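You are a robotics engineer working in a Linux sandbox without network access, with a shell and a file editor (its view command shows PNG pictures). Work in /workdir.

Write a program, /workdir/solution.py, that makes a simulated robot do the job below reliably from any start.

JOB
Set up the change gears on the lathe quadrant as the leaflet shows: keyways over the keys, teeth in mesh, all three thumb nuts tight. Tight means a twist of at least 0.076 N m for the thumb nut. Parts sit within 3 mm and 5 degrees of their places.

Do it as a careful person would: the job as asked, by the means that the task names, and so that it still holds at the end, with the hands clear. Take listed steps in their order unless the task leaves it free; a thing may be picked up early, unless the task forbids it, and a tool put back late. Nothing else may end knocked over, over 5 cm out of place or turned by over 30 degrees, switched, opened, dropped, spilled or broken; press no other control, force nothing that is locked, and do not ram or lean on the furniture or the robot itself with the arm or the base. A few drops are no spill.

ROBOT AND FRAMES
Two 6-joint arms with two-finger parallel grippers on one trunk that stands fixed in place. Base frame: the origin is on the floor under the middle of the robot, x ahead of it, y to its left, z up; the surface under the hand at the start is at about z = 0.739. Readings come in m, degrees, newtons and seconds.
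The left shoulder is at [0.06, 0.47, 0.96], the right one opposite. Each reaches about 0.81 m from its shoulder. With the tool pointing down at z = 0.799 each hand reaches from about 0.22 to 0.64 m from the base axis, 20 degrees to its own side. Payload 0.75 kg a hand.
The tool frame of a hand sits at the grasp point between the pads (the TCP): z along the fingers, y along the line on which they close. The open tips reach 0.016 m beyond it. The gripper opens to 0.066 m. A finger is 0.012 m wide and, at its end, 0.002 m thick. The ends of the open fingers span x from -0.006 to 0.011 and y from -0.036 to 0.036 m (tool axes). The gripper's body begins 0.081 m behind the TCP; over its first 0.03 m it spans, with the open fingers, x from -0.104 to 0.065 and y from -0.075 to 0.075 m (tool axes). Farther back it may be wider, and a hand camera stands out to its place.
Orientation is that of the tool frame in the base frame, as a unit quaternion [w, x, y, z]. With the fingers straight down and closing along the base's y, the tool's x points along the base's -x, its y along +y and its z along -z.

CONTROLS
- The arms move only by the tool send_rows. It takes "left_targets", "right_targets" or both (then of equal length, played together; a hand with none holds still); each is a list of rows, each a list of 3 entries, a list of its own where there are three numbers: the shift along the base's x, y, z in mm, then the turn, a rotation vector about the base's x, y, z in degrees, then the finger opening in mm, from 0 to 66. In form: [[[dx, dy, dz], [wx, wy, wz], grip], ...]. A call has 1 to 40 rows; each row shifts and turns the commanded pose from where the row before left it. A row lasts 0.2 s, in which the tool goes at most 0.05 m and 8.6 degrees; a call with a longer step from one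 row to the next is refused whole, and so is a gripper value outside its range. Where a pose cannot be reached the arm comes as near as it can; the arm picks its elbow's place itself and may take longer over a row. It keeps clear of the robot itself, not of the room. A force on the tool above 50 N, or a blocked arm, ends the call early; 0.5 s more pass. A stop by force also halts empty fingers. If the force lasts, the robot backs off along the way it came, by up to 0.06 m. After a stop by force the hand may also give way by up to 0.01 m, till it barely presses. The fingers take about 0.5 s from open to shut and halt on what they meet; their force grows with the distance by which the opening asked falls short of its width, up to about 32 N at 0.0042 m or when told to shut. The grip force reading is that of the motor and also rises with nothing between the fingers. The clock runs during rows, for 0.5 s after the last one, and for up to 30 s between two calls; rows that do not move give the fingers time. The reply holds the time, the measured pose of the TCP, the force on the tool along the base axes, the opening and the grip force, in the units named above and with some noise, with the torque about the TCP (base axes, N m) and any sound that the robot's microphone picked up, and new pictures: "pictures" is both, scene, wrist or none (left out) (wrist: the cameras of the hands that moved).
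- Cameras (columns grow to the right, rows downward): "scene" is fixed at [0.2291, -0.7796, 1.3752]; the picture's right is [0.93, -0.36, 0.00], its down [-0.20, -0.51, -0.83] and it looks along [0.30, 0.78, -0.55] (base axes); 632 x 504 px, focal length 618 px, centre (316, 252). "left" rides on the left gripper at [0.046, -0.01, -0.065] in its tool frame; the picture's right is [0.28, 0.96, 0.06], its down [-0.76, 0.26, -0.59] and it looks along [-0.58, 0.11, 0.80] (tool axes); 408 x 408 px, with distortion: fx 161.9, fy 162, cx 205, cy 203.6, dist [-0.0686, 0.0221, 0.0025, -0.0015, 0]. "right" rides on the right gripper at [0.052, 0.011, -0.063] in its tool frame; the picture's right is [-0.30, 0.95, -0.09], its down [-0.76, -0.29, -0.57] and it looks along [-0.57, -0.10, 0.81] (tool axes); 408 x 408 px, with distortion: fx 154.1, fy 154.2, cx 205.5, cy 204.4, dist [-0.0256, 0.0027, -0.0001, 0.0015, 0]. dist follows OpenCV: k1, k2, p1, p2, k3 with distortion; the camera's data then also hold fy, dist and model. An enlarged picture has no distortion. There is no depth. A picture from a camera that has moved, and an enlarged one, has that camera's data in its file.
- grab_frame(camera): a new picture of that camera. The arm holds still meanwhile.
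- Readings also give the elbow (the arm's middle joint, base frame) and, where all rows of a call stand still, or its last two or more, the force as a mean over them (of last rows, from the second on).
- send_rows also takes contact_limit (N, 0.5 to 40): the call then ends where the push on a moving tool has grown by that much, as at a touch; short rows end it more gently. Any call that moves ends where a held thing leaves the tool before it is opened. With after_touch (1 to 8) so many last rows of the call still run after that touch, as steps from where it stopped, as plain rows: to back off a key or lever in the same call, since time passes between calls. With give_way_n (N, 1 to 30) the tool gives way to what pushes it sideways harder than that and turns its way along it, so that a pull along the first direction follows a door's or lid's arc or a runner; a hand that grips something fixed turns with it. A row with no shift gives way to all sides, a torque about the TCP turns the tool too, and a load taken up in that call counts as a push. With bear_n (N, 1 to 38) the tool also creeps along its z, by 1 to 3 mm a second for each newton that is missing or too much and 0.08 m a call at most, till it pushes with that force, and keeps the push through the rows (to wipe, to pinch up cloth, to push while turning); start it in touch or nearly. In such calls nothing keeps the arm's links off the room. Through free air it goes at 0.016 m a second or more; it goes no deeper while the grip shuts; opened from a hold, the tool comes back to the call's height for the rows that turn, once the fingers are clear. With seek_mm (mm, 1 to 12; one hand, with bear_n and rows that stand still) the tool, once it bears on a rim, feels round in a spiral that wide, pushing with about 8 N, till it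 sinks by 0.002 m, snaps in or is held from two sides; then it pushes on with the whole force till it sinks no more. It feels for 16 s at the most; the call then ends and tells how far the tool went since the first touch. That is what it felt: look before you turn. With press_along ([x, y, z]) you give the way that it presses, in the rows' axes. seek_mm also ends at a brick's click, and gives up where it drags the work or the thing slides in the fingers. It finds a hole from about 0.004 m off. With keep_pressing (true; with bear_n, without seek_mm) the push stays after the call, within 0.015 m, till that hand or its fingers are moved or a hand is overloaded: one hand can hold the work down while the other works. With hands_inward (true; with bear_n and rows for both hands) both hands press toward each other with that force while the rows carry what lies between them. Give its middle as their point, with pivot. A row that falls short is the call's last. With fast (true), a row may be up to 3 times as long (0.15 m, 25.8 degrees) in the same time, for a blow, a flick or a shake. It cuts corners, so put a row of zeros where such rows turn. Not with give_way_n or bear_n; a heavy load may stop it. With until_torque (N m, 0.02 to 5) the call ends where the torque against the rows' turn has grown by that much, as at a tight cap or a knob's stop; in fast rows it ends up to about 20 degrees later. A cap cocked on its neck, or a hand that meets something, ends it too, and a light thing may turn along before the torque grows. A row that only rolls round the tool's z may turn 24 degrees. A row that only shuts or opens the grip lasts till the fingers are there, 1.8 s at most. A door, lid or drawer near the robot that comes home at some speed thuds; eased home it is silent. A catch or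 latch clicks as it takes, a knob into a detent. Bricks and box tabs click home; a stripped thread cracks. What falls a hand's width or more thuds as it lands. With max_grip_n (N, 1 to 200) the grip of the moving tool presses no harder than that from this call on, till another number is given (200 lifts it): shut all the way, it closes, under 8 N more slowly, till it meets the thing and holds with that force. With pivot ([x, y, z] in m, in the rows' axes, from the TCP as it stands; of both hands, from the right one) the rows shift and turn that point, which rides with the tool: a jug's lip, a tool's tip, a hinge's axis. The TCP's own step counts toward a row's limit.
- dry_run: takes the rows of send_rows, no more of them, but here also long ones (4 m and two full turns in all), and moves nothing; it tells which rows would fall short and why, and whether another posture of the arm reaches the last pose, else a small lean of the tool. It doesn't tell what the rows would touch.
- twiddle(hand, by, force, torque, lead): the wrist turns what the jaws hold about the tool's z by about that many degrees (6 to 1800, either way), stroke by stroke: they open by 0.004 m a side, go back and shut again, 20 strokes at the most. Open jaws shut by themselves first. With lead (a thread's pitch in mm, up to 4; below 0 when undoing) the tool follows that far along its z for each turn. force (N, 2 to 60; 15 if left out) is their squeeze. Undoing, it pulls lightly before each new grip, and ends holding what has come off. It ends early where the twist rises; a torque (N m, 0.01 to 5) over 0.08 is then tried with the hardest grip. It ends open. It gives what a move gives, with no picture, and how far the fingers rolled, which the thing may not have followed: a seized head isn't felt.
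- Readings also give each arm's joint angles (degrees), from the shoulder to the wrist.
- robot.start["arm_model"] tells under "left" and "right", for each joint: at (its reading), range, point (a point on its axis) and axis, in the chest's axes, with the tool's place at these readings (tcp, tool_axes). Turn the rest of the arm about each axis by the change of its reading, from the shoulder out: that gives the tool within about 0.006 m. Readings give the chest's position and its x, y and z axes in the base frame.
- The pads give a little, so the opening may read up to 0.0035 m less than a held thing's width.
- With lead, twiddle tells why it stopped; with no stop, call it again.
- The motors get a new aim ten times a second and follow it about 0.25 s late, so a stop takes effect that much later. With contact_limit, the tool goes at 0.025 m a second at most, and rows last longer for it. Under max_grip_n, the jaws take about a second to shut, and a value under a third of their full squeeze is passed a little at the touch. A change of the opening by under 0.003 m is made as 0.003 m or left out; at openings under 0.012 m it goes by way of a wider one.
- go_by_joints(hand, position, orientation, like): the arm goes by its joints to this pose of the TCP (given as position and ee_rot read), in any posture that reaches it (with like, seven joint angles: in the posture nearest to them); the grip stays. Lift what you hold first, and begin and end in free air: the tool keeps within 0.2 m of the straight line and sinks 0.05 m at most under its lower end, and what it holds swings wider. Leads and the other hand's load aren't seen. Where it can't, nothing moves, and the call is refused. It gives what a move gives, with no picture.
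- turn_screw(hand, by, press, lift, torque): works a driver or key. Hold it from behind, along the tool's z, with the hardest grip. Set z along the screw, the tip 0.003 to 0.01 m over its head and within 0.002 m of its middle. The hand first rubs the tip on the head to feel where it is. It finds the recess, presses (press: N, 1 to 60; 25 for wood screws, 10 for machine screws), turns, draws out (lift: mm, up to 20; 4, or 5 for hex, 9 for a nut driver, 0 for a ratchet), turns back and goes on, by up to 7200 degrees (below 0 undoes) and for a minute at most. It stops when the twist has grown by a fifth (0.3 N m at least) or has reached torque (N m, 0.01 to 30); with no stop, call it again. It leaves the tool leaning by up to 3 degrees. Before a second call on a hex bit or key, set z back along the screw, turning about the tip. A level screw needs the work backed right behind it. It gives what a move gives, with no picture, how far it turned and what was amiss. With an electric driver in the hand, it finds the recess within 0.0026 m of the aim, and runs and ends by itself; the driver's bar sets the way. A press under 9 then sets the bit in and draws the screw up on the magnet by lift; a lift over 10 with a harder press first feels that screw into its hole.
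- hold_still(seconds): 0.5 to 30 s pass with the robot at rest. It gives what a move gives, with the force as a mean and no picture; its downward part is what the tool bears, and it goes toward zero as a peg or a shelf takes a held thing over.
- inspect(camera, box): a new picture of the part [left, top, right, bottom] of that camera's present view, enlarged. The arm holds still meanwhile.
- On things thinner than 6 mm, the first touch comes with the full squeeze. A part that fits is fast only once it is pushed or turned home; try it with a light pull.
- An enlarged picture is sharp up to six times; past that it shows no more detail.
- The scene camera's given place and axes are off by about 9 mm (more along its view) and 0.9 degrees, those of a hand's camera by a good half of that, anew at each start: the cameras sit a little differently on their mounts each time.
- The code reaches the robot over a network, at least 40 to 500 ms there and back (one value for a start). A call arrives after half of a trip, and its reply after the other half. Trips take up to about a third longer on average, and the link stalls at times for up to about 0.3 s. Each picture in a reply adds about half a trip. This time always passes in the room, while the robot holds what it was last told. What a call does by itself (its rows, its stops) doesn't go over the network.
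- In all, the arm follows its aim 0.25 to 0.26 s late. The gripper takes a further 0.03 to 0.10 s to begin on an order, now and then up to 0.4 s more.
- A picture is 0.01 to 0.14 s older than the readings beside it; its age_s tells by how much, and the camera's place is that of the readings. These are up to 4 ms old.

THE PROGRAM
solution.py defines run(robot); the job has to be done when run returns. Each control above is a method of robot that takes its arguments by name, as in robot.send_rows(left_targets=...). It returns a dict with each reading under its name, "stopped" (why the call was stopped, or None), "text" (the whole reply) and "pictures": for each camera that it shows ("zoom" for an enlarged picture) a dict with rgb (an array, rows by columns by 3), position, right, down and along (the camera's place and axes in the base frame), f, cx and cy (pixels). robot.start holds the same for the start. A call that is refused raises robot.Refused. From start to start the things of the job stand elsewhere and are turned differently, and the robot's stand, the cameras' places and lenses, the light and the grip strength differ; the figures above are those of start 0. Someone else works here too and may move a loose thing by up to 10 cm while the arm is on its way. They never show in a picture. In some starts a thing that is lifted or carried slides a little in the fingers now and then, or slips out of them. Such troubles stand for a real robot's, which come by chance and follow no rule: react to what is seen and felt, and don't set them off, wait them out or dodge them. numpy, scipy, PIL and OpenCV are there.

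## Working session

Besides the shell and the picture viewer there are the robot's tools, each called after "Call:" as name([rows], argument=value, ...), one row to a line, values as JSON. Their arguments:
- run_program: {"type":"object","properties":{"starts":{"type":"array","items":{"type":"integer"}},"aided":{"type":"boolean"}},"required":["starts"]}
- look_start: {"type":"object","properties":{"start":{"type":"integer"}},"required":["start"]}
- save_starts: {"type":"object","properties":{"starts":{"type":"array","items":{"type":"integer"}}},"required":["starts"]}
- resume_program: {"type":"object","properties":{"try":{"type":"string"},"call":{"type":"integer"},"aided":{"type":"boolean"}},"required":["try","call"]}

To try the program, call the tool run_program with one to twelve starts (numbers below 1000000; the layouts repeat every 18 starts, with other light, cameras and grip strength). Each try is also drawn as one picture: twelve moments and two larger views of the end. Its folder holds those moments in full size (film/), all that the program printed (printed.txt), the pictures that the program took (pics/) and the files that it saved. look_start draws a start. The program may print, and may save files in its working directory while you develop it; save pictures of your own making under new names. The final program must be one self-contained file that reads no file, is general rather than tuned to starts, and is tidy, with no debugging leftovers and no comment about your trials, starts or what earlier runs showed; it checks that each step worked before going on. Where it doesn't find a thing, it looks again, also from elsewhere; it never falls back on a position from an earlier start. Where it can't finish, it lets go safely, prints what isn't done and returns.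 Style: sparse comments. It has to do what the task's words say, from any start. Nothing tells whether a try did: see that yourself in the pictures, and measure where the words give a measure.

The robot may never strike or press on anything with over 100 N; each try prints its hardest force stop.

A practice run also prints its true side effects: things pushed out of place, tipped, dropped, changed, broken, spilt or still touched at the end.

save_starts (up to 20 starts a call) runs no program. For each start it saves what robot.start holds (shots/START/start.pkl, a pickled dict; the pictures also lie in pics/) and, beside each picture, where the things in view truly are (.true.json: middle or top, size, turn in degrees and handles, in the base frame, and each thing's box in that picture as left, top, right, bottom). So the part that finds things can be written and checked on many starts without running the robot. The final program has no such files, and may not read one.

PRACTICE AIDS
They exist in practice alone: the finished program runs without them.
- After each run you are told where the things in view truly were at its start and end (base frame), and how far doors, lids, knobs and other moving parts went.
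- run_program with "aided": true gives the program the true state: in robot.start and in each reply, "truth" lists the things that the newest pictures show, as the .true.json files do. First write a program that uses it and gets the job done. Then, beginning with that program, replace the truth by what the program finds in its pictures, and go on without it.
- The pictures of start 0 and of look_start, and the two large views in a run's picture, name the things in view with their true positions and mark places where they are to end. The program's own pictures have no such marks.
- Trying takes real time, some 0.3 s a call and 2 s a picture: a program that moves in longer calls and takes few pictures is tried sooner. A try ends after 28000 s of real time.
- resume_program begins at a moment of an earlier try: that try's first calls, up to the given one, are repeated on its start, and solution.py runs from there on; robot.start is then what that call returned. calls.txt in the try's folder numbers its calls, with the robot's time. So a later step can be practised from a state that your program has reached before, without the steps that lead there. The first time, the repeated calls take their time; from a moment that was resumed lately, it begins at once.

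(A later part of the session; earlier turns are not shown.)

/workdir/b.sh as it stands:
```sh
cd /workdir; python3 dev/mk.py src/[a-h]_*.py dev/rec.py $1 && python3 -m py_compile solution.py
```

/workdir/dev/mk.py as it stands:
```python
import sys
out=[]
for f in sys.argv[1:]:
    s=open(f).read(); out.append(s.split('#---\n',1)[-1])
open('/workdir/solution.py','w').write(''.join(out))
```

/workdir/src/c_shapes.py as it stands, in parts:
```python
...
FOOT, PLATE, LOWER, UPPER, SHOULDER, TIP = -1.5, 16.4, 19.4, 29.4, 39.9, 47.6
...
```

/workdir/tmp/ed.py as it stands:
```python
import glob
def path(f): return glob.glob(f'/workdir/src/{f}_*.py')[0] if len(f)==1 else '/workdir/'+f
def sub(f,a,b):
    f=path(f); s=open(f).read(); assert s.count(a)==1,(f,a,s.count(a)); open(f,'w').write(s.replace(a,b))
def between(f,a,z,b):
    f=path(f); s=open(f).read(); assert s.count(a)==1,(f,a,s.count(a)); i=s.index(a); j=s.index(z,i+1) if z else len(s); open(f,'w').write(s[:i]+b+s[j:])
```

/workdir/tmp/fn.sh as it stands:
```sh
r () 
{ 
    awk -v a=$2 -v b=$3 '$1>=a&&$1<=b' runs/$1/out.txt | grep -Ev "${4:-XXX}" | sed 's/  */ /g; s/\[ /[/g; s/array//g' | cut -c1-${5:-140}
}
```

```bash
cd /workdir/tmp && python3 -c "
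from ed import *
sub('h','BUSH: PLATE + 2,','BUSH: PLATE + 3,')"; cd ..; sh b.sh
```

```text
(no output)
```

Call:
run_program(starts=[24,25,26,27,28,29,30,31,32,33,34,35], aided=true)

```text
start 24: the program ran to its end; ended at 2211 s after 1270 calls; force stops 0; side effects: none; picture: runs/044_start24/film.png
truly, at the start (base frame, m): lathe quadrant middle [0.596, -0.023, 0.772], turned -73.0 degrees; keyed bush middle [0.604, 0.424, 0.76], turned 38.0 degrees; keyed bush middle [0.541, 0.129, 0.76], turned -5.0 degrees; keyed bush middle [0.437, 0.231, 0.773], turned -34.0 degrees; small steel gear middle [0.59, 0.332, 0.775], turned 154.0 degrees; large iron gear middle [0.588, 0.229, 0.775], turned 136.0 degrees; small brass gear middle [0.617, -0.223, 0.775], turned -58.0 degrees; large fibre gear middle [0.646, -0.322, 0.775], turned -107.0 degrees; gear spacer middle [0.507, 0.282, 0.775], turned 1.0 degrees; gear spacer middle [0.553, -0.296, 0.775], turned -163.0 degrees; thumb nut middle [0.444, -0.256, 0.768], turned 163.0 degrees; thumb nut middle [0.471, -0.422, 0.768], turned 45.0 degrees; thumb nut middle [0.538, -0.223, 0.768], turned -117.0 degrees; gear parts board middle [0.517, 0.282, 0.762], turned -91.0 degrees; gear parts board middle [0.562, -0.293, 0.762], turned -73.0 degrees
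truly, at the end (base frame, m): lathe quadrant middle [0.598, -0.024, 0.772], turned -74.0 degrees; keyed bush middle [0.602, 0.009, 0.777], turned -92.0 degrees; keyed bush middle [0.576, 0.044, 0.777], turned -78.0 degrees; small steel gear middle [0.576, 0.044, 0.774], turned -78.0 degrees; large iron gear middle [0.602, 0.009, 0.774], turned -91.0 degrees; small brass gear middle [0.601, 0.009, 0.783], turned -90.0 degrees; large fibre gear middle [0.593, -0.034, 0.783], turned -74.0 degrees; gear spacer middle [0.576, 0.044, 0.783], turned -78.0 degrees; gear spacer middle [0.593, -0.034, 0.774], turned -73.0 degrees; thumb nut middle [0.576, 0.044, 0.795], turned -5.0 degrees; thumb nut middle [0.593, -0.033, 0.795], turned -93.0 degrees; thumb nut middle [0.602, 0.009, 0.795], turned 78.0 degrees; gear parts board middle [0.516, 0.282, 0.762], turned -91.0 degrees; gear parts board middle [0.562, -0.293, 0.762], turned -73.0 degrees; brown postal box left front ear middle [0.268, -0.764, 0.751], turned to 0.0 degrees (shut 90.0, open 0.0); brown postal box left side middle [0.36, -0.761, 0.751], turned to 0.0 degrees (shut 90.0, open 0.0)
truly, parts that move: brown postal box left side turns from 90 (shut) to 0 (open) degrees: 0 at the start, 0 to 0 on the way, 0 at the end; brown postal box left back ear turns from 90 (shut) to 0 (open) degrees: 0 at the start, 0 to 0 on the way, 0 at the end; brown postal box left front ear turns from 90 (shut) to 0 (open) degrees: 0 at the start, 0 to 0 on the way, 0 at the end

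start 25: the program ran to its end; ended at 2088 s after 1189 calls; force stops 0; side effects: none; picture: runs/044_start25/film.png
truly, at the start (base frame, m): lathe quadrant middle [0.529, -0.007, 0.768], turned -59.0 degrees; keyed bush middle [0.497, 0.246, 0.768], turned -51.0 degrees; keyed bush middle [0.432, 0.298, 0.768], turned -171.0 degrees; keyed bush middle [0.468, 0.166, 0.768], turned -174.0 degrees; small steel gear middle [0.618, 0.31, 0.77], turned -154.0 degrees; large iron gear middle [0.634, 0.208, 0.77], turned 25.0 degrees; small brass gear middle [0.596, -0.267, 0.77], turned -179.0 degrees; large fibre gear middle [0.598, -0.37, 0.77], turned -99.0 degrees; gear spacer middle [0.545, 0.245, 0.77], turned -135.0 degrees; gear spacer middle [0.514, -0.321, 0.77], turned -179.0 degrees; thumb nut middle [0.436, -0.24, 0.764], turned 69.0 degrees; thumb nut middle [0.391, -0.224, 0.764], turned -164.0 degrees; thumb nut middle [0.416, -0.28, 0.764], turned 33.0 degrees; gear parts board middle [0.525, -0.32, 0.757], turned -89.0 degrees; gear parts board middle [0.555, 0.247, 0.757], turned -81.0 degrees
truly, at the end (base frame, m): lathe quadrant middle [0.527, -0.008, 0.768], turned -59.0 degrees; keyed bush middle [0.525, -0.019, 0.773], turned -62.0 degrees; keyed bush middle [0.488, 0.053, 0.773], turned -61.0 degrees; small steel gear middle [0.488, 0.054, 0.77], turned -61.0 degrees; large iron gear middle [0.523, 0.026, 0.77], turned -59.0 degrees; small brass gear middle [0.523, 0.025, 0.779], turned -58.0 degrees; large fibre gear middle [0.525, -0.019, 0.779], turned -63.0 degrees; gear spacer middle [0.489, 0.054, 0.779], turned -61.0 degrees; thumb nut middle [0.523, 0.025, 0.792], turned -102.0 degrees; thumb nut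 middle [0.488, 0.053, 0.792], turned 16.0 degrees; thumb nut middle [0.525, -0.019, 0.792], turned -141.0 degrees; gear parts board middle [0.525, -0.32, 0.757], turned -89.0 degrees; gear parts board middle [0.554, 0.247, 0.757], turned -81.0 degrees; brown postal box left front ear middle [0.223, -0.77, 0.746], turned to 0.0 degrees (shut 90.0, open 0.0); brown postal box left side middle [0.315, -0.773, 0.746], turned to 0.0 degrees (shut 90.0, open 0.0); brown postal box left back ear middle [0.405, -0.777, 0.746], turned to 0.0 degrees (shut 90.0, open 0.0)
truly, parts that move: brown postal box left front ear turns from 90 (shut) to 0 (open) degrees: 0 at the start, 0 to 0 on the way, 0 at the end; brown postal box left side turns from 90 (shut) to 0 (open) degrees: 0 at the start, 0 to 0 on the way, 0 at the end; brown postal box left back ear turns from 90 (shut) to 0 (open) degrees: 0 at the start, 0 to 0 on the way, 0 at the end

start 26: the program ran to its end; ended at 1261 s after 934 calls; force stops 0; side effects: none; picture: runs/044_start26/film.png
truly, at the start (base frame, m): lathe quadrant middle [0.483, -0.041, 0.776], turned -78.0 degrees; keyed bush middle [0.363, 0.357, 0.762], turned 71.0 degrees; keyed bush middle [0.415, 0.15, 0.762], turned 173.0 degrees; keyed bush middle [0.44, 0.23, 0.774], turned 163.0 degrees; small steel gear middle [0.609, -0.284, 0.774], turned 51.0 degrees; large iron gear middle [0.58, -0.375, 0.774], turned 103.0 degrees; small brass gear middle [0.603, 0.345, 0.774], turned 136.0 degrees; large fibre gear middle [0.608, 0.25, 0.774], turned 87.0 degrees; gear spacer middle [0.53, 0.294, 0.774], turned 155.0 degrees; gear spacer middle [0.522, -0.306, 0.774], turned 162.0 degrees; thumb nut middle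 [0.465, -0.221, 0.769], turned 18.0 degrees; thumb nut middle [0.371, -0.178, 0.757], turned 9.0 degrees; thumb nut middle [0.592, -0.117, 0.757], turned -176.0 degrees; gear parts board middle [0.539, 0.294, 0.761], turned -87.0 degrees; gear parts board middle [0.531, -0.309, 0.761], turned -108.0 degrees
truly, at the end (base frame, m): lathe quadrant middle [0.296, -0.03, 0.776], turned -78.0 degrees; keyed bush middle [0.289, -0.041, 0.781], turned -83.0 degrees; keyed bush middle [0.278, 0.047, 0.781], turned -140.0 degrees; keyed bush middle [0.303, 0.006, 0.781], turned -32.0 degrees; small steel gear middle [0.277, 0.047, 0.777], turned -141.0 degrees; large iron gear middle [0.304, 0.006, 0.777], turned -31.0 degrees; small brass gear middle [0.606, 0.346, 0.775], turned 132.0 degrees; large fibre gear middle [0.608, 0.25, 0.774], turned 87.0 degrees; gear spacer middle [0.529, 0.294, 0.774], turned 155.0 degrees; gear spacer middle [0.289, -0.041, 0.777], turned -83.0 degrees; thumb nut middle [0.464, -0.222, 0.769], turned 18.0 degrees; thumb nut middle [0.371, -0.178, 0.757], turned 9.0 degrees; thumb nut middle [0.592, -0.117, 0.757], turned -176.0 degrees; gear parts board middle [0.539, 0.295, 0.761], turned -87.0 degrees; gear leaflet middle [0.801, 0.015, 0.883], turned -90.0 degrees; gear parts board middle [0.531, -0.309, 0.761], turned -108.0 degrees
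truly, parts that move: brown postal box left side turns from 90 (shut) to 0 (open) degrees: 0 at the start, 0 to 0 on the way, 0 at the end; brown postal box left back ear turns from 90 (shut) to 0 (open) degrees: 0 at the start, 0 to 0 on the way, 0 at the end; brown postal box left lid wing turns from 90 (shut) to 0 (open) degrees: 0 at the start, 0 to 0 on the way, 0 at the end

start 27: the program ran to its end; ended at 2278 s after 1597 calls; force stops 0; side effects: none; picture: runs/044_start27/film.png
truly, at the start (base frame, m): lathe quadrant middle [0.544, -0.04, 0.771], turned -125.0 degrees; keyed bush middle [0.416, 0.061, 0.759], turned -94.0 degrees; keyed bush middle [0.454, 0.34, 0.77], turned -6.0 degrees; keyed bush middle [0.454, 0.217, 0.77], turned 36.0 degrees; small steel gear middle [0.613, 0.299, 0.772], turned 176.0 degrees; large iron gear middle [0.643, -0.366, 0.772], turned -34.0 degrees; small brass gear middle [0.633, -0.27, 0.772], turned 170.0 degrees; large fibre gear middle [0.605, 0.203, 0.772], turned -148.0 degrees; gear spacer middle [0.532, 0.257, 0.772], turned 176.0 degrees; gear spacer middle [0.562, -0.326, 0.772], turned -174.0 degrees; thumb nut middle [0.463, -0.26, 0.766], turned 99.0 degrees; thumb nut middle [0.323, -0.114, 0.754], turned -132.0 degrees; thumb nut middle [0.516, -0.208, 0.754], turned 14.0 degrees; gear parts board middle [0.571, -0.325, 0.759], turned -84.0 degrees
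truly, at the end (base frame, m): lathe quadrant middle [0.267, -0.031, 0.771], turned -123.0 degrees; keyed bush middle [0.294, -0.012, 0.776], turned -123.0 degrees; keyed bush middle [0.256, -0.034, 0.776], turned -125.0 degrees; keyed bush middle [0.304, 0.031, 0.776], turned -124.0 degrees; small steel gear middle [0.304, 0.031, 0.772], turned -122.0 degrees; large iron gear middle [0.294, -0.012, 0.772], turned -122.0 degrees; small brass gear middle [0.295, -0.012, 0.782], turned -124.0 degrees; large fibre gear middle [0.256, -0.034, 0.782], turned -125.0 degrees; gear spacer middle [0.256, -0.033, 0.772], turned -126.0 degrees; gear spacer middle [0.304, 0.031, 0.782], turned -123.0 degrees; thumb nut middle [0.294, -0.012, 0.794], turned 43.0 degrees; thumb nut middle [0.286, -0.273, 0.759], turned 30.0 degrees; thumb nut middle [0.304, 0.031, 0.794], turned 67.0 degrees; gear parts board middle [0.571, -0.325, 0.759], turned -84.0 degrees; gear parts board middle [0.542, 0.256, 0.759], turned -94.0 degrees
truly, parts that move: brown postal box left front ear turns from 90 (shut) to 0 (open) degrees: 0 at the start, 0 to 0 on the way, 0 at the end; brown postal box left side turns from 90 (shut) to 0 (open) degrees: 0 at the start, 0 to 0 on the way, 0 at the end

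start 28: the program ran to its end; ended at 1910 s after 1195 calls; force stops 0; side effects: none; picture: runs/044_start28/film.png
truly, at the start (base frame, m): lathe quadrant middle [0.541, 0.028, 0.759], turned -73.0 degrees; keyed bush middle [0.437, 0.255, 0.746], turned -109.0 degrees; keyed bush middle [0.492, 0.33, 0.757], turned -41.0 degrees; keyed bush middle [0.515, 0.265, 0.757], turned 43.0 degrees; small steel gear middle [0.676, 0.377, 0.758], turned -78.0 degrees; large iron gear middle [0.629, -0.31, 0.758], turned 101.0 degrees; small brass gear middle [0.617, -0.216, 0.758], turned -49.0 degrees; large fibre gear middle [0.666, 0.283, 0.758], turned -90.0 degrees; gear spacer middle [0.596, 0.339, 0.758], turned -104.0 degrees; gear spacer middle [0.548, -0.272, 0.758], turned -173.0 degrees; thumb nut middle [0.462, -0.243, 0.753], turned 45.0 degrees; thumb nut middle [0.433, -0.069, 0.741], turned 173.0 degrees; thumb nut middle [0.428, -0.164, 0.746], turned -168.0 degrees; gear parts board middle [0.557, -0.271, 0.745], turned -83.0 degrees
truly, at the end (base frame, m): lathe quadrant middle [0.546, 0.03, 0.759], turned -72.0 degrees; keyed bush middle [0.519, 0.104, 0.765], turned -77.0 degrees; keyed bush middle [0.549, 0.066, 0.765], turned -59.0 degrees; small steel gear middle [0.519, 0.104, 0.761], turned -77.0 degrees; large iron gear middle [0.549, 0.066, 0.761], turned -59.0 degrees; small brass gear middle [0.549, 0.066, 0.771], turned -59.0 degrees; large fibre gear middle [0.541, 0.019, 0.771], turned -75.0 degrees; gear spacer middle [0.519, 0.105, 0.771], turned -78.0 degrees; gear spacer middle [0.541, 0.019, 0.761], turned -74.0 degrees; thumb nut middle [0.541, 0.019, 0.785], turned -122.0 degrees; thumb nut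 middle [0.519, 0.104, 0.785], turned 170.0 degrees; thumb nut middle [0.549, 0.066, 0.785], turned 151.0 degrees; brown postal box left front ear middle [0.207, -0.685, 0.735], turned to 0.0 degrees (shut 90.0, open 0.0); brown postal box left side middle [0.298, -0.691, 0.735], turned to 0.0 degrees (shut 90.0, open 0.0); brown postal box left back ear middle [0.388, -0.696, 0.735], turned to 0.0 degrees (shut 90.0, open 0.0); gear parts board middle [0.557, -0.271, 0.745], turned -83.0 degrees
truly, parts that move: brown postal box left front ear turns from 90 (shut) to 0 (open) degrees: 0 at the start, 0 to 0 on the way, 0 at the end; brown postal box left side turns from 90 (shut) to 0 (open) degrees: 0 at the start, 0 to 0 on the way, 0 at the end; brown postal box left back ear turns from 90 (shut) to 0 (open) degrees: 0 at the start, 0 to 0 on the way, 0 at the end

start 29: the program ran to its end; ended at 400 s after 275 calls; force stops 0; side effects: none; picture: runs/044_start29/film.png
truly, at the start (base frame, m): lathe quadrant middle [0.511, -0.021, 0.771], turned -60.0 degrees; keyed bush middle [0.464, 0.314, 0.769], turned -109.0 degrees; keyed bush middle [0.4, 0.159, 0.758], turned -30.0 degrees; keyed bush middle [0.454, 0.262, 0.769], turned -64.0 degrees; small steel gear middle [0.64, -0.231, 0.769], turned -151.0 degrees; large iron gear middle [0.596, 0.225, 0.769], turned -170.0 degrees; small brass gear middle [0.621, 0.315, 0.769], turned -170.0 degrees; large fibre gear middle [0.66, -0.322, 0.769], turned -94.0 degrees; gear spacer middle [0.537, 0.29, 0.769], turned 165.0 degrees; gear spacer middle [0.578, -0.293, 0.769], turned -167.0 degrees; thumb nut middle [0.511, -0.257, 0.764], turned -63.0 degrees; thumb nut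 middle [0.499, -0.4, 0.764], turned 36.0 degrees; thumb nut middle [0.425, -0.305, 0.753], turned 40.0 degrees; gear parts board middle [0.586, -0.291, 0.756], turned -77.0 degrees; gear parts board middle [0.546, 0.287, 0.756], turned -105.0 degrees
truly, at the end (base frame, m): lathe quadrant middle [0.31, -0.03, 0.771], turned -59.0 degrees; keyed bush middle [0.464, 0.314, 0.769], turned -109.0 degrees; keyed bush middle [0.4, 0.159, 0.758], turned -30.0 degrees; keyed bush middle [0.454, 0.262, 0.769], turned -64.0 degrees; small steel gear middle [0.64, -0.231, 0.769], turned -151.0 degrees; large iron gear middle [0.596, 0.225, 0.769], turned -170.0 degrees; small brass gear middle [0.621, 0.315, 0.769], turned -170.0 degrees; large fibre gear middle [0.66, -0.322, 0.769], turned -94.0 degrees; gear spacer middle [0.537, 0.29, 0.769], turned 165.0 degrees; gear spacer middle [0.578, -0.293, 0.769], turned -167.0 degrees; thumb nut middle [0.511, -0.257, 0.764], turned -63.0 degrees; thumb nut middle [0.499, -0.4, 0.764], turned 36.0 degrees; thumb nut middle [0.425, -0.305, 0.753], turned 40.0 degrees; gear parts board middle [0.546, 0.287, 0.756], turned -105.0 degrees; brown postal box left side middle [0.356, -0.756, 0.747], turned to 0.0 degrees (shut 90.0, open 0.0); gear parts board middle [0.586, -0.291, 0.756], turned -77.0 degrees
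truly, parts that move: brown postal box left back ear turns from 90 (shut) to 0 (open) degrees: 0 at the start, 0 to 0 on the way, 0 at the end; brown postal box left side turns from 90 (shut) to 0 (open) degrees: 0 at the start, 0 to 0 on the way, 0 at the end

start 30: the program ran to its end; ended at 3984 s after 2073 calls; force stops 0; side effects: none; picture: runs/044_start30/film.png
truly, at the start (base frame, m): lathe quadrant middle [0.56, -0.066, 0.757], turned -82.0 degrees; keyed bush middle [0.47, 0.257, 0.756], turned 134.0 degrees; keyed bush middle [0.438, 0.045, 0.743], turned -23.0 degrees; keyed bush middle [0.42, 0.189, 0.756], turned 12.0 degrees; small steel gear middle [0.673, -0.343, 0.757], turned 151.0 degrees; large iron gear middle [0.675, -0.446, 0.757], turned -39.0 degrees; small brass gear middle [0.607, 0.263, 0.757], turned 58.0 degrees; large fibre gear middle [0.586, 0.161, 0.757], turned -71.0 degrees; gear spacer middle [0.515, 0.228, 0.757], turned -68.0 degrees; gear spacer middle [0.591, -0.396, 0.757], turned 56.0 degrees; thumb nut middle [0.51, -0.346, 0.751], turned -157.0 degrees; thumb nut middle [0.44, -0.177, 0.738], turned -153.0 degrees; thumb nut middle [0.435, -0.339, 0.743], turned -93.0 degrees; gear parts board middle [0.526, 0.226, 0.743], turned -101.0 degrees; gear parts board middle [0.602, -0.396, 0.743], turned -89.0 degrees
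truly, at the end (base frame, m): lathe quadrant middle [0.562, -0.066, 0.757], turned -81.0 degrees; keyed bush middle [0.555, -0.076, 0.762], turned -84.0 degrees; keyed bush middle [0.571, -0.03, 0.762], turned -84.0 degrees; keyed bush middle [0.547, 0.013, 0.762], turned -77.0 degrees; small steel gear middle [0.547, 0.013, 0.758], turned -77.0 degrees; large iron gear middle [0.571, -0.03, 0.758], turned -84.0 degrees; small brass gear middle [0.571, -0.03, 0.769], turned -84.0 degrees; large fibre gear middle [0.555, -0.076, 0.769], turned -83.0 degrees; gear spacer middle [0.555, -0.076, 0.758], turned -84.0 degrees; gear spacer middle [0.547, 0.013, 0.769], turned -75.0 degrees; thumb nut middle [0.555, -0.076, 0.783], turned 155.0 degrees; thumb nut middle [0.547, 0.013, 0.783], turned 131.0 degrees; thumb nut middle [0.571, -0.03, 0.783], turned 140.0 degrees; gear parts board middle [0.525, 0.227, 0.743], turned -102.0 degrees; gear parts board middle [0.601, -0.396, 0.743], turned -89.0 degrees
truly, parts that move: brown postal box left side turns from 90 (shut) to 0 (open) degrees: 0 at the start, 0 to 0 on the way, 0 at the end; brown postal box left lid wing turns from 90 (shut) to 0 (open) degrees: 0 at the start, 0 to 0 on the way, 0 at the end; brown postal box left front ear turns from 90 (shut) to 0 (open) degrees: 0 at the start, 0 to 0 on the way, 0 at the end

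start 31: the program ran to its end; ended at 2038 s after 1180 calls; force stops 1, the hardest at 50 N; side effects: none; picture: runs/044_start31/film.png
truly, at the start (base frame, m): lathe quadrant middle [0.46, -0.097, 0.77], turned -80.0 degrees; keyed bush middle [0.532, 0.307, 0.769], turned 11.0 degrees; keyed bush middle [0.589, 0.346, 0.756], turned -118.0 degrees; keyed bush middle [0.503, 0.153, 0.769], turned 90.0 degrees; small steel gear middle [0.606, -0.307, 0.77], turned -175.0 degrees; large iron gear middle [0.595, -0.41, 0.77], turned 132.0 degrees; small brass gear middle [0.66, 0.248, 0.77], turned 166.0 degrees; large fibre gear middle [0.647, 0.146, 0.77], turned -175.0 degrees; gear spacer middle [0.572, 0.207, 0.77], turned 173.0 degrees; gear spacer middle [0.519, -0.349, 0.77], turned 174.0 degrees; thumb nut middle [0.433, -0.279, 0.764], turned 20.0 degrees; thumb nut middle [0.396, -0.485, 0.751], turned 104.0 degrees; thumb nut middle [0.674, -0.342, 0.764], turned -112.0 degrees; gear parts board middle [0.529, -0.35, 0.756], turned -96.0 degrees; gear parts board middle [0.582, 0.206, 0.756], turned -97.0 degrees
truly, at the end (base frame, m): lathe quadrant middle [0.458, -0.097, 0.77], turned -81.0 degrees; keyed bush middle [0.443, -0.017, 0.775], turned -81.0 degrees; small steel gear middle [0.443, -0.017, 0.771], turned -81.0 degrees; large iron gear middle [0.467, -0.06, 0.771], turned -81.0 degrees; small brass gear middle [0.467, -0.06, 0.782], turned -81.0 degrees; large fibre gear middle [0.451, -0.107, 0.782], turned -84.0 degrees; gear spacer middle [0.451, -0.107, 0.771], turned -84.0 degrees; gear spacer middle [0.443, -0.017, 0.782], turned -81.0 degrees; thumb nut middle [0.443, -0.017, 0.796], turned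 -176.0 degrees; thumb nut middle [0.467, -0.06, 0.796], turned -118.0 degrees; thumb nut middle [0.451, -0.107, 0.796], turned 92.0 degrees; gear parts board middle [0.529, -0.35, 0.756], turned -96.0 degrees; brown postal box left side middle [0.253, -0.789, 0.745], turned to 0.0 degrees (shut 90.0, open 0.0); gear parts board middle [0.581, 0.206, 0.756], turned -97.0 degrees; brown postal box left back ear middle [0.343, -0.797, 0.745], turned to 0.0 degrees (shut 90.0, open 0.0)
truly, parts that move: brown postal box left back ear turns from 90 (shut) to 0 (open) degrees: 0 at the start, 0 to 0 on the way, 0 at the end; brown postal box left lid wing turns from 90 (shut) to 0 (open) degrees: 0 at the start, 0 to 0 on the way, 0 at the end; brown postal box left side turns from 90 (shut) to 0 (open) degrees: 0 at the start, 0 to 0 on the way, 0 at the end

start 32: the program ran to its end; ended at 1841 s after 1179 calls; force stops 0; side effects: none; picture: runs/044_start32/film.png
truly, at the start (base frame, m): lathe quadrant middle [0.532, 0.023, 0.757], turned -82.0 degrees; keyed bush middle [0.631, 0.408, 0.755], turned 71.0 degrees; keyed bush middle [0.414, 0.146, 0.743], turned -15.0 degrees; keyed bush middle [0.411, 0.289, 0.755], turned -157.0 degrees; small steel gear middle [0.574, 0.415, 0.756], turned 54.0 degrees; large iron gear middle [0.578, 0.312, 0.756], turned -85.0 degrees; small brass gear middle [0.65, -0.191, 0.756], turned 35.0 degrees; large fibre gear middle [0.668, -0.292, 0.756], turned -6.0 degrees; gear spacer middle [0.494, 0.361, 0.756], turned -146.0 degrees; gear spacer middle [0.578, -0.256, 0.756], turned -170.0 degrees; thumb nut middle [0.499, -0.224, 0.75], turned -134.0 degrees; thumb nut middle [0.465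, -0.373, 0.75], turned 157.0 degrees; thumb nut middle [0.433, -0.032, 0.738], turned -170.0 degrees; gear parts board middle [0.504, 0.361, 0.742], turned -88.0 degrees; gear parts board middle [0.588, -0.254, 0.742], turned -80.0 degrees
truly, at the end (base frame, m): lathe quadrant middle [0.535, 0.023, 0.757], turned -84.0 degrees; keyed bush middle [0.527, 0.013, 0.762], turned -87.0 degrees; keyed bush middle [0.524, 0.104, 0.762], turned -81.0 degrees; keyed bush middle [0.546, 0.059, 0.762], turned -86.0 degrees; small steel gear middle [0.524, 0.104, 0.758], turned -82.0 degrees; large iron gear middle [0.546, 0.059, 0.758], turned -86.0 degrees; small brass gear middle [0.546, 0.059, 0.769], turned -87.0 degrees; large fibre gear middle [0.527, 0.013, 0.769], turned -87.0 degrees; gear spacer middle [0.524, 0.104, 0.769], turned -81.0 degrees; gear spacer middle [0.527, 0.012, 0.758], turned -87.0 degrees; thumb nut middle [0.546, 0.059, 0.783], turned 61.0 degrees; thumb nut middle [0.527, 0.013, 0.783], turned 9.0 degrees; thumb nut middle [0.524, 0.104, 0.783], turned 48.0 degrees; gear parts board middle [0.504, 0.361, 0.742], turned -88.0 degrees; brown postal box left front ear middle [0.31, -0.728, 0.732], turned to 0.0 degrees (shut 90.0, open 0.0); brown postal box left side middle [0.402, -0.72, 0.732], turned to 0.0 degrees (shut 90.0, open 0.0)
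truly, parts that move: brown postal box left front ear turns from 90 (shut) to 0 (open) degrees: 0 at the start, 0 to 0 on the way, 0 at the end; brown postal box left side turns from 90 (shut) to 0 (open) degrees: 0 at the start, 0 to 0 on the way, 0 at the end; brown postal box left back ear turns from 90 (shut) to 0 (open) degrees: 0 at the start, 0 to 0 on the way, 0 at the end

start 33: the program ran to its end; ended at 2419 s after 1313 calls; force stops 0; side effects: none; picture: runs/044_start33/film.png
truly, at the start (base frame, m): lathe quadrant middle [0.57, -0.002, 0.76], turned -109.0 degrees; keyed bush middle [0.433, 0.048, 0.747], turned -11.0 degrees; keyed bush middle [0.464, 0.359, 0.747], turned 127.0 degrees; keyed bush middle [0.526, 0.234, 0.758], turned 170.0 degrees; small steel gear middle [0.608, -0.212, 0.759], turned 175.0 degrees; large iron gear middle [0.68, 0.238, 0.759], turned 174.0 degrees; small brass gear middle [0.692, 0.334, 0.759], turned -37.0 degrees; large fibre gear middle [0.63, -0.307, 0.759], turned -20.0 degrees; gear spacer middle [0.609, 0.296, 0.759], turned -39.0 degrees; gear spacer middle [0.544, -0.277, 0.759], turned -167.0 degrees; thumb nut middle [0.446, -0.246, 0.753], turned 82.0 degrees; thumb nut middle [0.42, -0.069, 0.742], turned -32.0 degrees; thumb nut middle [0.446, -0.325, 0.753], turned -66.0 degrees; gear parts board middle [0.553, -0.275, 0.746], turned -77.0 degrees; gear parts board middle [0.619, 0.295, 0.746], turned -97.0 degrees
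truly, at the end (base frame, m): lathe quadrant middle [0.573, -0.004, 0.76], turned -107.0 degrees; keyed bush middle [0.594, 0.074, 0.766], turned -111.0 degrees; keyed bush middle [0.562, -0.011, 0.766], turned -110.0 degrees; keyed bush middle [0.597, 0.025, 0.766], turned -106.0 degrees; small steel gear middle [0.594, 0.074, 0.762], turned -110.0 degrees; large iron gear middle [0.597, 0.025, 0.762], turned -106.0 degrees; small brass gear middle [0.597, 0.024, 0.773], turned -106.0 degrees; large fibre gear middle [0.562, -0.011, 0.773], turned -111.0 degrees; gear spacer middle [0.594, 0.074, 0.773], turned -110.0 degrees; gear spacer middle [0.562, -0.011, 0.762], turned -111.0 degrees; thumb nut middle [0.597, 0.025, 0.787], turned -13.0 degrees; thumb nut middle [0.594, 0.074, 0.787], turned -140.0 degrees; thumb nut middle [0.562, -0.011, 0.787], turned -139.0 degrees; brown postal box left front ear middle [0.192, -0.702, 0.735], turned to 0.0 degrees (shut 90.0, open 0.0); brown postal box left side middle [0.283, -0.711, 0.735], turned to 0.0 degrees (shut 90.0, open 0.0); brown postal box left back ear middle [0.372, -0.72, 0.735], turned to 0.0 degrees (shut 90.0, open 0.0)
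truly, parts that move: brown postal box left side turns from 90 (shut) to 0 (open) degrees: 0 at the start, 0 to 0 on the way, 0 at the end; brown postal box left back ear turns from 90 (shut) to 0 (open) degrees: 0 at the start, 0 to 0 on the way, 0 at the end; brown postal box left lid wing turns from 90 (shut) to 0 (open) degrees: 0 at the start, 0 to 0 on the way, 0 at the end; brown postal box left front ear turns from 90 (shut) to 0 (open) degrees: 0 at the start, 0 to 0 on the way, 0 at the end

start 34: the program ran to its end; ended at 2563 s after 1663 calls; force stops 1, the hardest at 50 N; side effects: none; picture: runs/044_start34/film.png
truly, at the start (base frame, m): lathe quadrant middle [0.491, 0.024, 0.773], turned -103.0 degrees; keyed bush middle [0.352, 0.272, 0.759], turned -31.0 degrees; keyed bush middle [0.637, 0.156, 0.759], turned -58.0 degrees; keyed bush middle [0.418, 0.278, 0.772], turned -25.0 degrees; small steel gear middle [0.586, 0.395, 0.773], turned -156.0 degrees; large iron gear middle [0.594, 0.293, 0.773], turned -53.0 degrees; small brass gear middle [0.622, -0.161, 0.773], turned 162.0 degrees; large fibre gear middle [0.638, -0.263, 0.773], turned 11.0 degrees; gear spacer middle [0.508, 0.337, 0.773], turned -175.0 degrees; gear spacer middle [0.548, -0.225, 0.773], turned -171.0 degrees; thumb nut middle [0.447, -0.185, 0.767], turned -42.0 degrees; thumb nut middle [0.428, -0.229, 0.767], turned -136.0 degrees; thumb nut middle [0.612, -0.36, 0.755], turned 7.0 degrees; gear parts board middle [0.518, 0.338, 0.76], turned -85.0 degrees; gear parts board middle [0.558, -0.224, 0.76], turned -81.0 degrees
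truly, at the end (base frame, m): lathe quadrant middle [0.496, 0.024, 0.773], turned -102.0 degrees; keyed bush middle [0.511, 0.101, 0.778], turned -102.0 degrees; keyed bush middle [0.486, 0.017, 0.778], turned -106.0 degrees; keyed bush middle [0.517, 0.053, 0.778], turned -103.0 degrees; small steel gear middle [0.511, 0.101, 0.774], turned -103.0 degrees; large iron gear middle [0.517, 0.053, 0.774], turned -103.0 degrees; small brass gear middle [0.517, 0.053, 0.784], turned -103.0 degrees; large fibre gear middle [0.486, 0.017, 0.784], turned -106.0 degrees; gear spacer middle [0.511, 0.101, 0.784], turned -103.0 degrees; thumb nut middle [0.511, 0.101, 0.798], turned -118.0 degrees; thumb nut middle [0.517, 0.054, 0.798], turned 154.0 degrees; thumb nut middle [0.486, 0.017, 0.798], turned -48.0 degrees; gear parts board middle [0.518, 0.338, 0.76], turned -85.0 degrees; brown postal box left front ear middle [0.278, -0.711, 0.749], turned to 0.0 degrees (shut 90.0, open 0.0); brown postal box left side middle [0.37, -0.703, 0.749], turned to 0.0 degrees (shut 90.0, open 0.0); brown postal box left back ear middle [0.459, -0.696, 0.749], turned to 0.0 degrees (shut 90.0, open 0.0)
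truly, parts that move: brown postal box left front ear turns from 90 (shut) to 0 (open) degrees: 0 at the start, 0 to 0 on the way, 0 at the end; brown postal box left side turns from 90 (shut) to 0 (open) degrees: 0 at the start, 0 to 0 on the way, 0 at the end; brown postal box left back ear turns from 90 (shut) to 0 (open) degrees: 0 at the start, 0 to 0 on the way, 0 at the end; brown postal box left lid wing turns from 90 (shut) to 0 (open) degrees: 0 at the start, 0 to 0 on the way, 0 at the end

start 35: the program ran to its end; ended at 1942 s after 1163 calls; force stops 0; side effects: none; picture: runs/044_start35/film.png
truly, at the start (base frame, m): lathe quadrant middle [0.514, 0.029, 0.769], turned -54.0 degrees; keyed bush middle [0.347, 0.385, 0.767], turned -26.0 degrees; keyed bush middle [0.535, 0.186, 0.755], turned -161.0 degrees; keyed bush middle [0.417, 0.228, 0.767], turned -74.0 degrees; small steel gear middle [0.553, 0.395, 0.768], turned 25.0 degrees; large iron gear middle [0.584, 0.297, 0.768], turned -91.0 degrees; small brass gear middle [0.625, -0.227, 0.768], turned -49.0 degrees; large fibre gear middle [0.64, -0.329, 0.768], turned 29.0 degrees; gear spacer middle [0.49, 0.322, 0.768], turned -163.0 degrees; gear spacer middle [0.551, -0.29, 0.768], turned -172.0 degrees; thumb nut middle [0.452, -0.213, 0.762], turned 81.0 degrees; thumb nut middle [0.61, -0.135, 0.75], turned -94.0 degrees; thumb nut middle [0.417, -0.095, 0.75], turned 79.0 degrees; brown postal box left front ear middle [0.336, -0.758, 0.744], turned to 0.0 degrees (shut 90.0, open 0.0); brown postal box inner wall middle [0.305, -0.863, 0.744], turned to 0.0 degrees (shut 90.0, open 0.0); brown postal box wall top middle [0.327, -0.86, 0.744], turned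 to 0.0 degrees (shut 90.0, open 0.0)
truly, at the end (base frame, m): lathe quadrant middle [0.515, 0.025, 0.769], turned -54.0 degrees; keyed bush middle [0.514, 0.013, 0.775], turned -60.0 degrees; keyed bush middle [0.507, 0.063, 0.775], turned -51.0 degrees; keyed bush middle [0.466, 0.091, 0.775], turned -59.0 degrees; small steel gear middle [0.465, 0.091, 0.771], turned -59.0 degrees; large iron gear middle [0.507, 0.063, 0.771], turned -51.0 degrees; small brass gear middle [0.507, 0.063, 0.781], turned -52.0 degrees; large fibre gear middle [0.514, 0.013, 0.781], turned -60.0 degrees; gear spacer middle [0.466, 0.091, 0.781], turned -58.0 degrees; thumb nut middle [0.507, 0.063, 0.795], turned 61.0 degrees; thumb nut middle [0.514, 0.013, 0.795], turned -27.0 degrees; thumb nut middle [0.465, 0.091, 0.795], turned 53.0 degrees; gear parts board middle [0.499, 0.325, 0.755], turned -73.0 degrees; gear parts board middle [0.561, -0.289, 0.755], turned -82.0 degrees; brown postal box left front ear middle [0.336, -0.758, 0.744], turned to 0.0 degrees (shut 90.0, open 0.0); brown postal box left side middle [0.428, -0.747, 0.744], turned to 0.0 degrees (shut 90.0, open 0.0)
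truly, parts that move: brown postal box left front ear turns from 90 (shut) to 0 (open) degrees: 0 at the start, 0 to 0 on the way, 0 at the end; brown postal box inner wall turns from 90 (shut) to 0 (open) degrees: 0 at the start, 0 to 0 on the way, 0 at the end; brown postal box wall top turns from 90 (shut) to 0 (open) degrees: 0 at the start, 0 to 0 on the way, 0 at the end; brown postal box left side turns from 90 (shut) to 0 (open) degrees: 0 at the start, 0 to 0 on the way, 0 at the end; brown postal box left lid wing turns from 90 (shut) to 0 (open) degrees: 0 at the start, 0 to 0 on the way, 0 at the end
```

```bash
cd /workdir; tmp/s 044 | sed 's/stopped in row [0-9]* //; s/; the comm.*//; s/mount //' | cut -c1-110
```

```text
== 044_start24
106 [1 draw_near   ] (right hand): the held thing left the tool
265 [5 bush C 16.4] the bush has moved
1041 [13 thumb nut B] the fingers missed the nut on stud B
1270 DONE
1270 time 3277.52
== 044_start25
313 [6 iron gear B] (left hand): the held thing left the tool
569 [9 brass gear B] (right hand): the held thing left the tool
1085 [14 thumb nut C] the quadrant is not where it was
1189 DONE
1189 time 3151.62
== 044_start26
154 [1 draw_near   ] the iron gear is not where it was
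184 [1 draw_near   ] the iron gear is not where it was
233 [1 draw_near   ] the iron gear is not where it was
281 [1 draw_near   ] the iron gear is not where it was
319 [1 draw_near   ] the iron gear is not where it was
357 [1 draw_near   ] the iron gear is not where it was
395 [1 draw_near   ] the iron gear is not where it was
433 [1 draw_near   ] the iron gear is not where it was
891 [9 brass gear B] (left hand): the held thing left the tool
934 [9 brass gear B] the brass gear is not where it was
934 time 1439.82
== 044_start27
160 [1 draw_near   ] (right hand): the held thing left the tool
195 [1 draw_near   ] (right hand): the held thing left the tool
233 [1 draw_near   ] (right hand): the held thing left the tool
268 [1 draw_near   ] (right hand): the held thing left the tool
395 [4 bush B 16.4] (left hand): the held thing left the tool
1110 [12 thumb nut A] (right hand): the held thing left the tool
1470 [14 thumb nut C] the thumb nut is not where it was
1513 [14 thumb nut C] the thumb nut is not where it was
1555 [14 thumb nut C] the thumb nut is not where it was
1597 [14 thumb nut C] the thumb nut is not where it was
1597 time 2919.74
== 044_start28
1195 DONE
1195 time 2936.61
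== 044_start29
240 [3 bush A 16.4] the bush is out of reach
243 [3 bush A 16.4] the bush is out of reach
247 [3 bush A 16.4] the bush is out of reach
251 [3 bush A 16.4] the bush is out of reach
255 [3 bush A 16.4] the bush is out of reach
259 [3 bush A 16.4] the bush is out of reach
263 [3 bush A 16.4] the bush is out of reach
267 [3 bush A 16.4] the bush is out of reach
271 [3 bush A 16.4] the bush is out of reach
275 [3 bush A 16.4] the bush is out of reach
275 time 510.33
== 044_start30
478 [1 draw_near   ] (left hand): the held thing left the tool
1025 [6 iron gear B] (right hand): the held thing left the tool
1056 [6 iron gear B] (right hand): the held thing left the tool
1682 [13 thumb nut B] the thumb nut has moved
1717 [13 thumb nut B] the thumb nut is not seen between the fingers
2073 DONE
2073 time 5431.18
== 044_start31
702 [12 thumb nut A] (right hand): the force on the tool passed its limit at 50 N (t
1180 DONE
1180 time 2928.94
== 044_start32
1179 DONE
1179 time 2804.87
== 044_start33
155 [1 draw_near   ] (left hand): the held thing left the tool
1313 DONE
1313 time 3481.46
== 044_start34
92 [1 draw_near   ] the steel gear is not where it was
127 [1 draw_near   ] the steel gear is not where it was
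489 [7 steel gear A] the steel gear is not where it was
516 [7 steel gear A] the steel gear is out of reach
546 [7 steel gear A] the steel gear has moved
619 [7 steel gear A] the steel gear is not where it was
1577 [14 thumb nut C] the fingers missed the nut on stud C
1663 DONE
1663 time 3734.88
== 044_start35
1163 DONE
1163 time 3034.47
```

```bash
cd /workdir; . tmp/fn.sh; r 044_start26 55 235 'lower|close_in|look (left|right) quad|carry' 150 | grep -v ' id .* 0\.[0-3][0-9] ' | head -40; echo; r 044_start29 228 247 'lower' 150; echo;  r 044_start27 1395 1515 'lower|close_in|look (left|right) quad' 150 | grep -v ' id .* 0\.[0-3][0-9] ' | head -40
```

```text
61 id scene [406. 127. 762.] 1.89 iron gear 20 [-154.3 510.3 8.3 -13.1]
62 id scene [577. -374. 762.] 1.73 iron gear 0 [-7.1 -3.8 0.4 -100.2]
63 id scene [606. -282. 762.] 1.70 steel gear 0 [0. 4.2 -8.9 -55.5]
64 id scene [605. 353. 762.] 1.56 brass gear 0 [3.8 10.8 -9.9 -141.4]
65 id scene [530. 299. 762.] 0.66 spacer 0 [-0.1 3.9 -6. -155. ]
66 id scene [362. -195. 762.] 0.65 thumb nut 0 [-7.4 -10.7 6.7 -9. ]
67 id scene [356. 330. 762.] 0.57 bush 0 [-4.5 -14.7 5.4 -71. ]
68 id scene [610. 257. 762.] 1.47 fibre gear 0 [3.7 10.9 -10.4 -84.7]
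69 PEG spacer 0.34
69 id scene [520. -303. 762.] 0.71 spacer 0 [-5.2 -2.3 -1.2 -162. ]
70 id scene [578. -137. 762.] 0.60 thumb nut 0 [-9.3 -12.4 6.5 176. ]
71 id scene [436. 225. 762.] 0.68 bush 0 [-2.8 -2.9 -0.7 -163. ]
72 id scene [459. -226. 762.] 0.62 thumb nut 0 [-6.9 -6.5 3. -18. ]
75 id scene [571. -391. 762.] 1.73 iron gear 0 [-7.7 -4.7 1.5 -100.2]
77 id scene [212. 317. 762.] 1.57 steel gear 20 [-404.9 589.2 -2.2 39.9]
80 id scene [208. 271. 762.] 1.84 fibre gear 20 [-412.9 55.4 -2.3 -27.8]
82 id scene [232. 315. 762.] 1.70 steel gear 20 [-364.5 615. 0.3 38.7]
83 id scene [193. 406. 762.] 1.97 steel gear 20 [-399. 684.6 -2.8 39.2]
85 id scene [163. 325. 762.] 1.59 fibre gear 20 [-430.1 56.3 8.1 3.2]
89 id scene [197. 384. 762.] 1.98 fibre gear 20 [-391.9 143. 0.8 3.4]
90 id scene [215. 287. 762.] 1.61 steel gear 20 [-408.6 589.5 -2.2 39.4]
94 id scene [216. 400. 762.] 1.89 fibre gear 20 [-389. 142.7 0.6 3.3]
95 id scene [219. 365. 762.] 1.92 fibre gear 20 [-389.2 143.6 0.2 3.4]
102 id scene [206. 208. 762.] 1.35 iron gear 20 [-357.8 592.2 2.7 -11.8]
103 id scene [177. 247. 762.] 1.50 brass gear 20 [-425.1 -70.5 5.6 -45.9]
105 id scene [179. 537. 762.] 1.42 brass gear 20 [-420.4 193.2 -2.7 -76.2]
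110 id scene [643. 181. 762.] 1.90 brass gear 20 [28.4 -192.9 3.3 -46.4]
114 id scene [210. 625. 762.] 1.52 steel gear 20 [-407.8 932.5 -1. 8.6]
116 id scene [646. 370. 762.] 1.89 iron gear 20 [38.2 729.2 4.4 -13.1]
117 id scene [605. 572. 762.] 1.92 brass gear 20 [5.5 184. -0. -46.1]
120 id scene [188. 322. 762.] 1.64 steel gear 20 [-409.7 589. -1.9 39.3]
122 id scene [191. 266. 762.] 1.90 fibre gear 20 [-414.8 53.4 10.3 2.7]
126 id scene [572. 367. 762.] 1.97 iron gear 20 [-30.5 729.2 2.7 -13.1]
130 id scene [206. 671. 762.] 1.49 brass gear 20 [-402. 300.5 0.3 -76.3]
131 CK 1 draw_near
151 id scene [405. 125. 762.] 0.59 bush 0 [-8.2 -19.1 10.2 -173. ]
154 look left iron gear 0.04 seen 1.00 inn [-13.4 8.8 -7.4 -1.8 0.8 0.3] err [-169.3 516.3 3. -12.3]
154 SETBACK the iron gear is not where it was
176 id left [506. -121. 804.] 0.54 iron gear 0.87 [-78. 255.9 43.3 136.9]
177 id left [504. -120. 817.] 0.82 iron gear 0.90 [-73.4 253. 42.4 165.9]

229 look left quadrant 0.61 seen 0.83 inn [0.3 0.2 -0.2 0.1 -0.1 0.2] err [-5.5 2.3 0.3 -0.2]
231 look left quadrant 0.61 seen 0.80 inn [0.2 0.3 -0.3 -0. -0.1 -0. ] err [-5.5 2.3 0.2 -0.4]
233 look left quadrant 0.61 seen 0.92 inn [0.3 0.2 -0.2 -0.1 0. 0. ] err [-5.3 2.4 0.3 -0.4]
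235 look left quadrant 0.52 seen 0.80 inn [-0.4 -0. 0. -0. -0.1 0.1] err [-6. 2.1 0.5 -0.3]
237 look left quadrant 0.54 seen 0.65 inn [0. 0.1 -0.3 0.1 -0.1 0.1] err [-5.5 2.4 0.1 -0.2]
237 CK 3 mount bush A 16.4
240 look left bush 0.59 seen 1.00 inn [-0.4 7.7 -4.2 0.2 0.1 6.6] err [-5.9 2.5 -0.9 36.6]
240 flip 0.41 0.12
240 keyed bush -36.00 3.75 -3.92
240 SETBACK the bush is out of reach
243 look left bush 0.71 seen 1.00 inn [-0.2 -0. 0.1 -0.1 -0.1 0.1] err [-6.1 2.4 -0.7 0.7]
243 flip 0.48 0.13
243 keyed bush -1.50 5.57 -5.03
243 SETBACK the bush is out of reach
247 look left bush 0.70 seen 1.00 inn [0.2 0.1 -0.4 -0.1 -0.1 1.2] err [-5.9 2.4 -1.2 0.4]
247 flip 0.47 0.12
247 SETBACK the bush is out of reach

1400 TEXT ['stopped in row 39 (right hand): the torque grew by the amount asked; the commanded pose is now the measured one']
1400 rolled B 41.83 137.09 -0.19 21.50 True F-0 q-123 nut 294,-12 787 y167 t0
1401 pull 0.12 0.12 21.50 F0 q-123 nut 294,-12 787 y166 t0
1402 pull 0.12 0.07 21.50 F0 q-123 nut 294,-12 787 y166 t0
1403 pull 0.12 0.03 21.30 F-0 q-123 nut 294,-12 787 y166 t0
1404 pull 0.12 0.05 21.00 F-0 q-123 nut 294,-12 787 y166 t0
1405 pull 0.12 0.05 21.00 F0 q-123 nut 294,-12 787 y166 t0
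1406 pull 0.12 0.10 21.00 F-0 q-123 nut 294,-12 787 y166 t0
1410 measure right thumb nut 0.68 seen 1.00 inn [0.7 0. -0.9 0.3 -0.1 0. ] err [6.3 3.1 -0.3 -165.3]
1420 TEXT ['stopped in row 2 (right hand): the torque grew by the amount asked; the commanded pose is now the measured one']
1420 rolled B 40.89 -144.84 -0.15 21.30 True F-1 q-123 nut 294,-12 787 y170 t0
1421 pull 0.12 0.08 21.10 F-2 q-123 nut 294,-12 787 y168 t0
1422 pull 0.12 0.22 21.10 F-0 q-123 nut 294,-12 787 y166 t0
1423 pull 0.12 0.22 21.50 F1 q-123 nut 294,-12 787 y166 t0
1427 measure right thumb nut 0.73 seen 1.00 inn [0.5 0.1 -0.3 0.2 -0.1 0. ] err [6.3 3. -0.5 -165.3]
1434 pull 0.12 0.19 20.80 F-0 q-123 nut 294,-12 787 y166 t0
1435 pull 0.12 0.26 21.00 F-0 q-123 nut 294,-12 787 y166 t0
1438 CK 14 mount thumb nut C 39.9
1443 look right thumb nut 0.64 seen 1.00 inn [-0.2 -8.6 -5.7 -0.2 0.5 -0.2] err [6.6 2.8 13. -103.2]
1443 flip 0.46 0.37
1443 plan thumb nut right 105.84 [(35, 0.6, -10)]
1448 look right thumb nut 0.82 seen 1.00 inn [0. 0.1 -0.2 -0.2 -0.4 -1.5] err [6.7 2.9 12.7 -104.7]
1451 look right thumb nut 0.79 seen 1.00 inn [0.1 -0.1 -0.2 -0.1 -0.1 0.3] err [6.8 2.8 12.7 -103.3]
1454 clasp 21.00 22.52
1457 measure right thumb nut 0.86 seen 0.85 inn [-0.7 0.1 -0.1 -0.3 -0.4 -0.1] err [6.7 1.9 12.3 -104.3]
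1457 hold [0.2 0.5 -0. 0.3 -0.2 0.4]
1470 look right thumb nut 0.30 seen 1.00 inn [0.6 -4.9 -2. 5.5 11.2 -1.5] err [9.5 -4.4 13.2 -174.2]
1470 SETBACK the thumb nut is not where it was
1508 PEG thumb nut 0.41
1508 PEG thumb nut 0.33
1508 PEG thumb nut 0.34
1510 id scene [291. -261. 759.] 0.64 thumb nut 90 [9.1 5.2 20.5 -90.5]
1513 look right thumb nut 0.32 seen 1.00 inn [0.3 -8.4 -6.6 0.3 0.2 -0.7] err [9.7 -4.2 12.9 -91. ]
1513 SETBACK the thumb nut is not where it was
```

```bash
cd /workdir/tmp; python3 sf.py 044_start26 61 83 177 934 044_start27 1443 1470 1510 1513 044_start34 92 489 546 619 size=290 cols=4 crop=1.8
```

```text
(no output)
```

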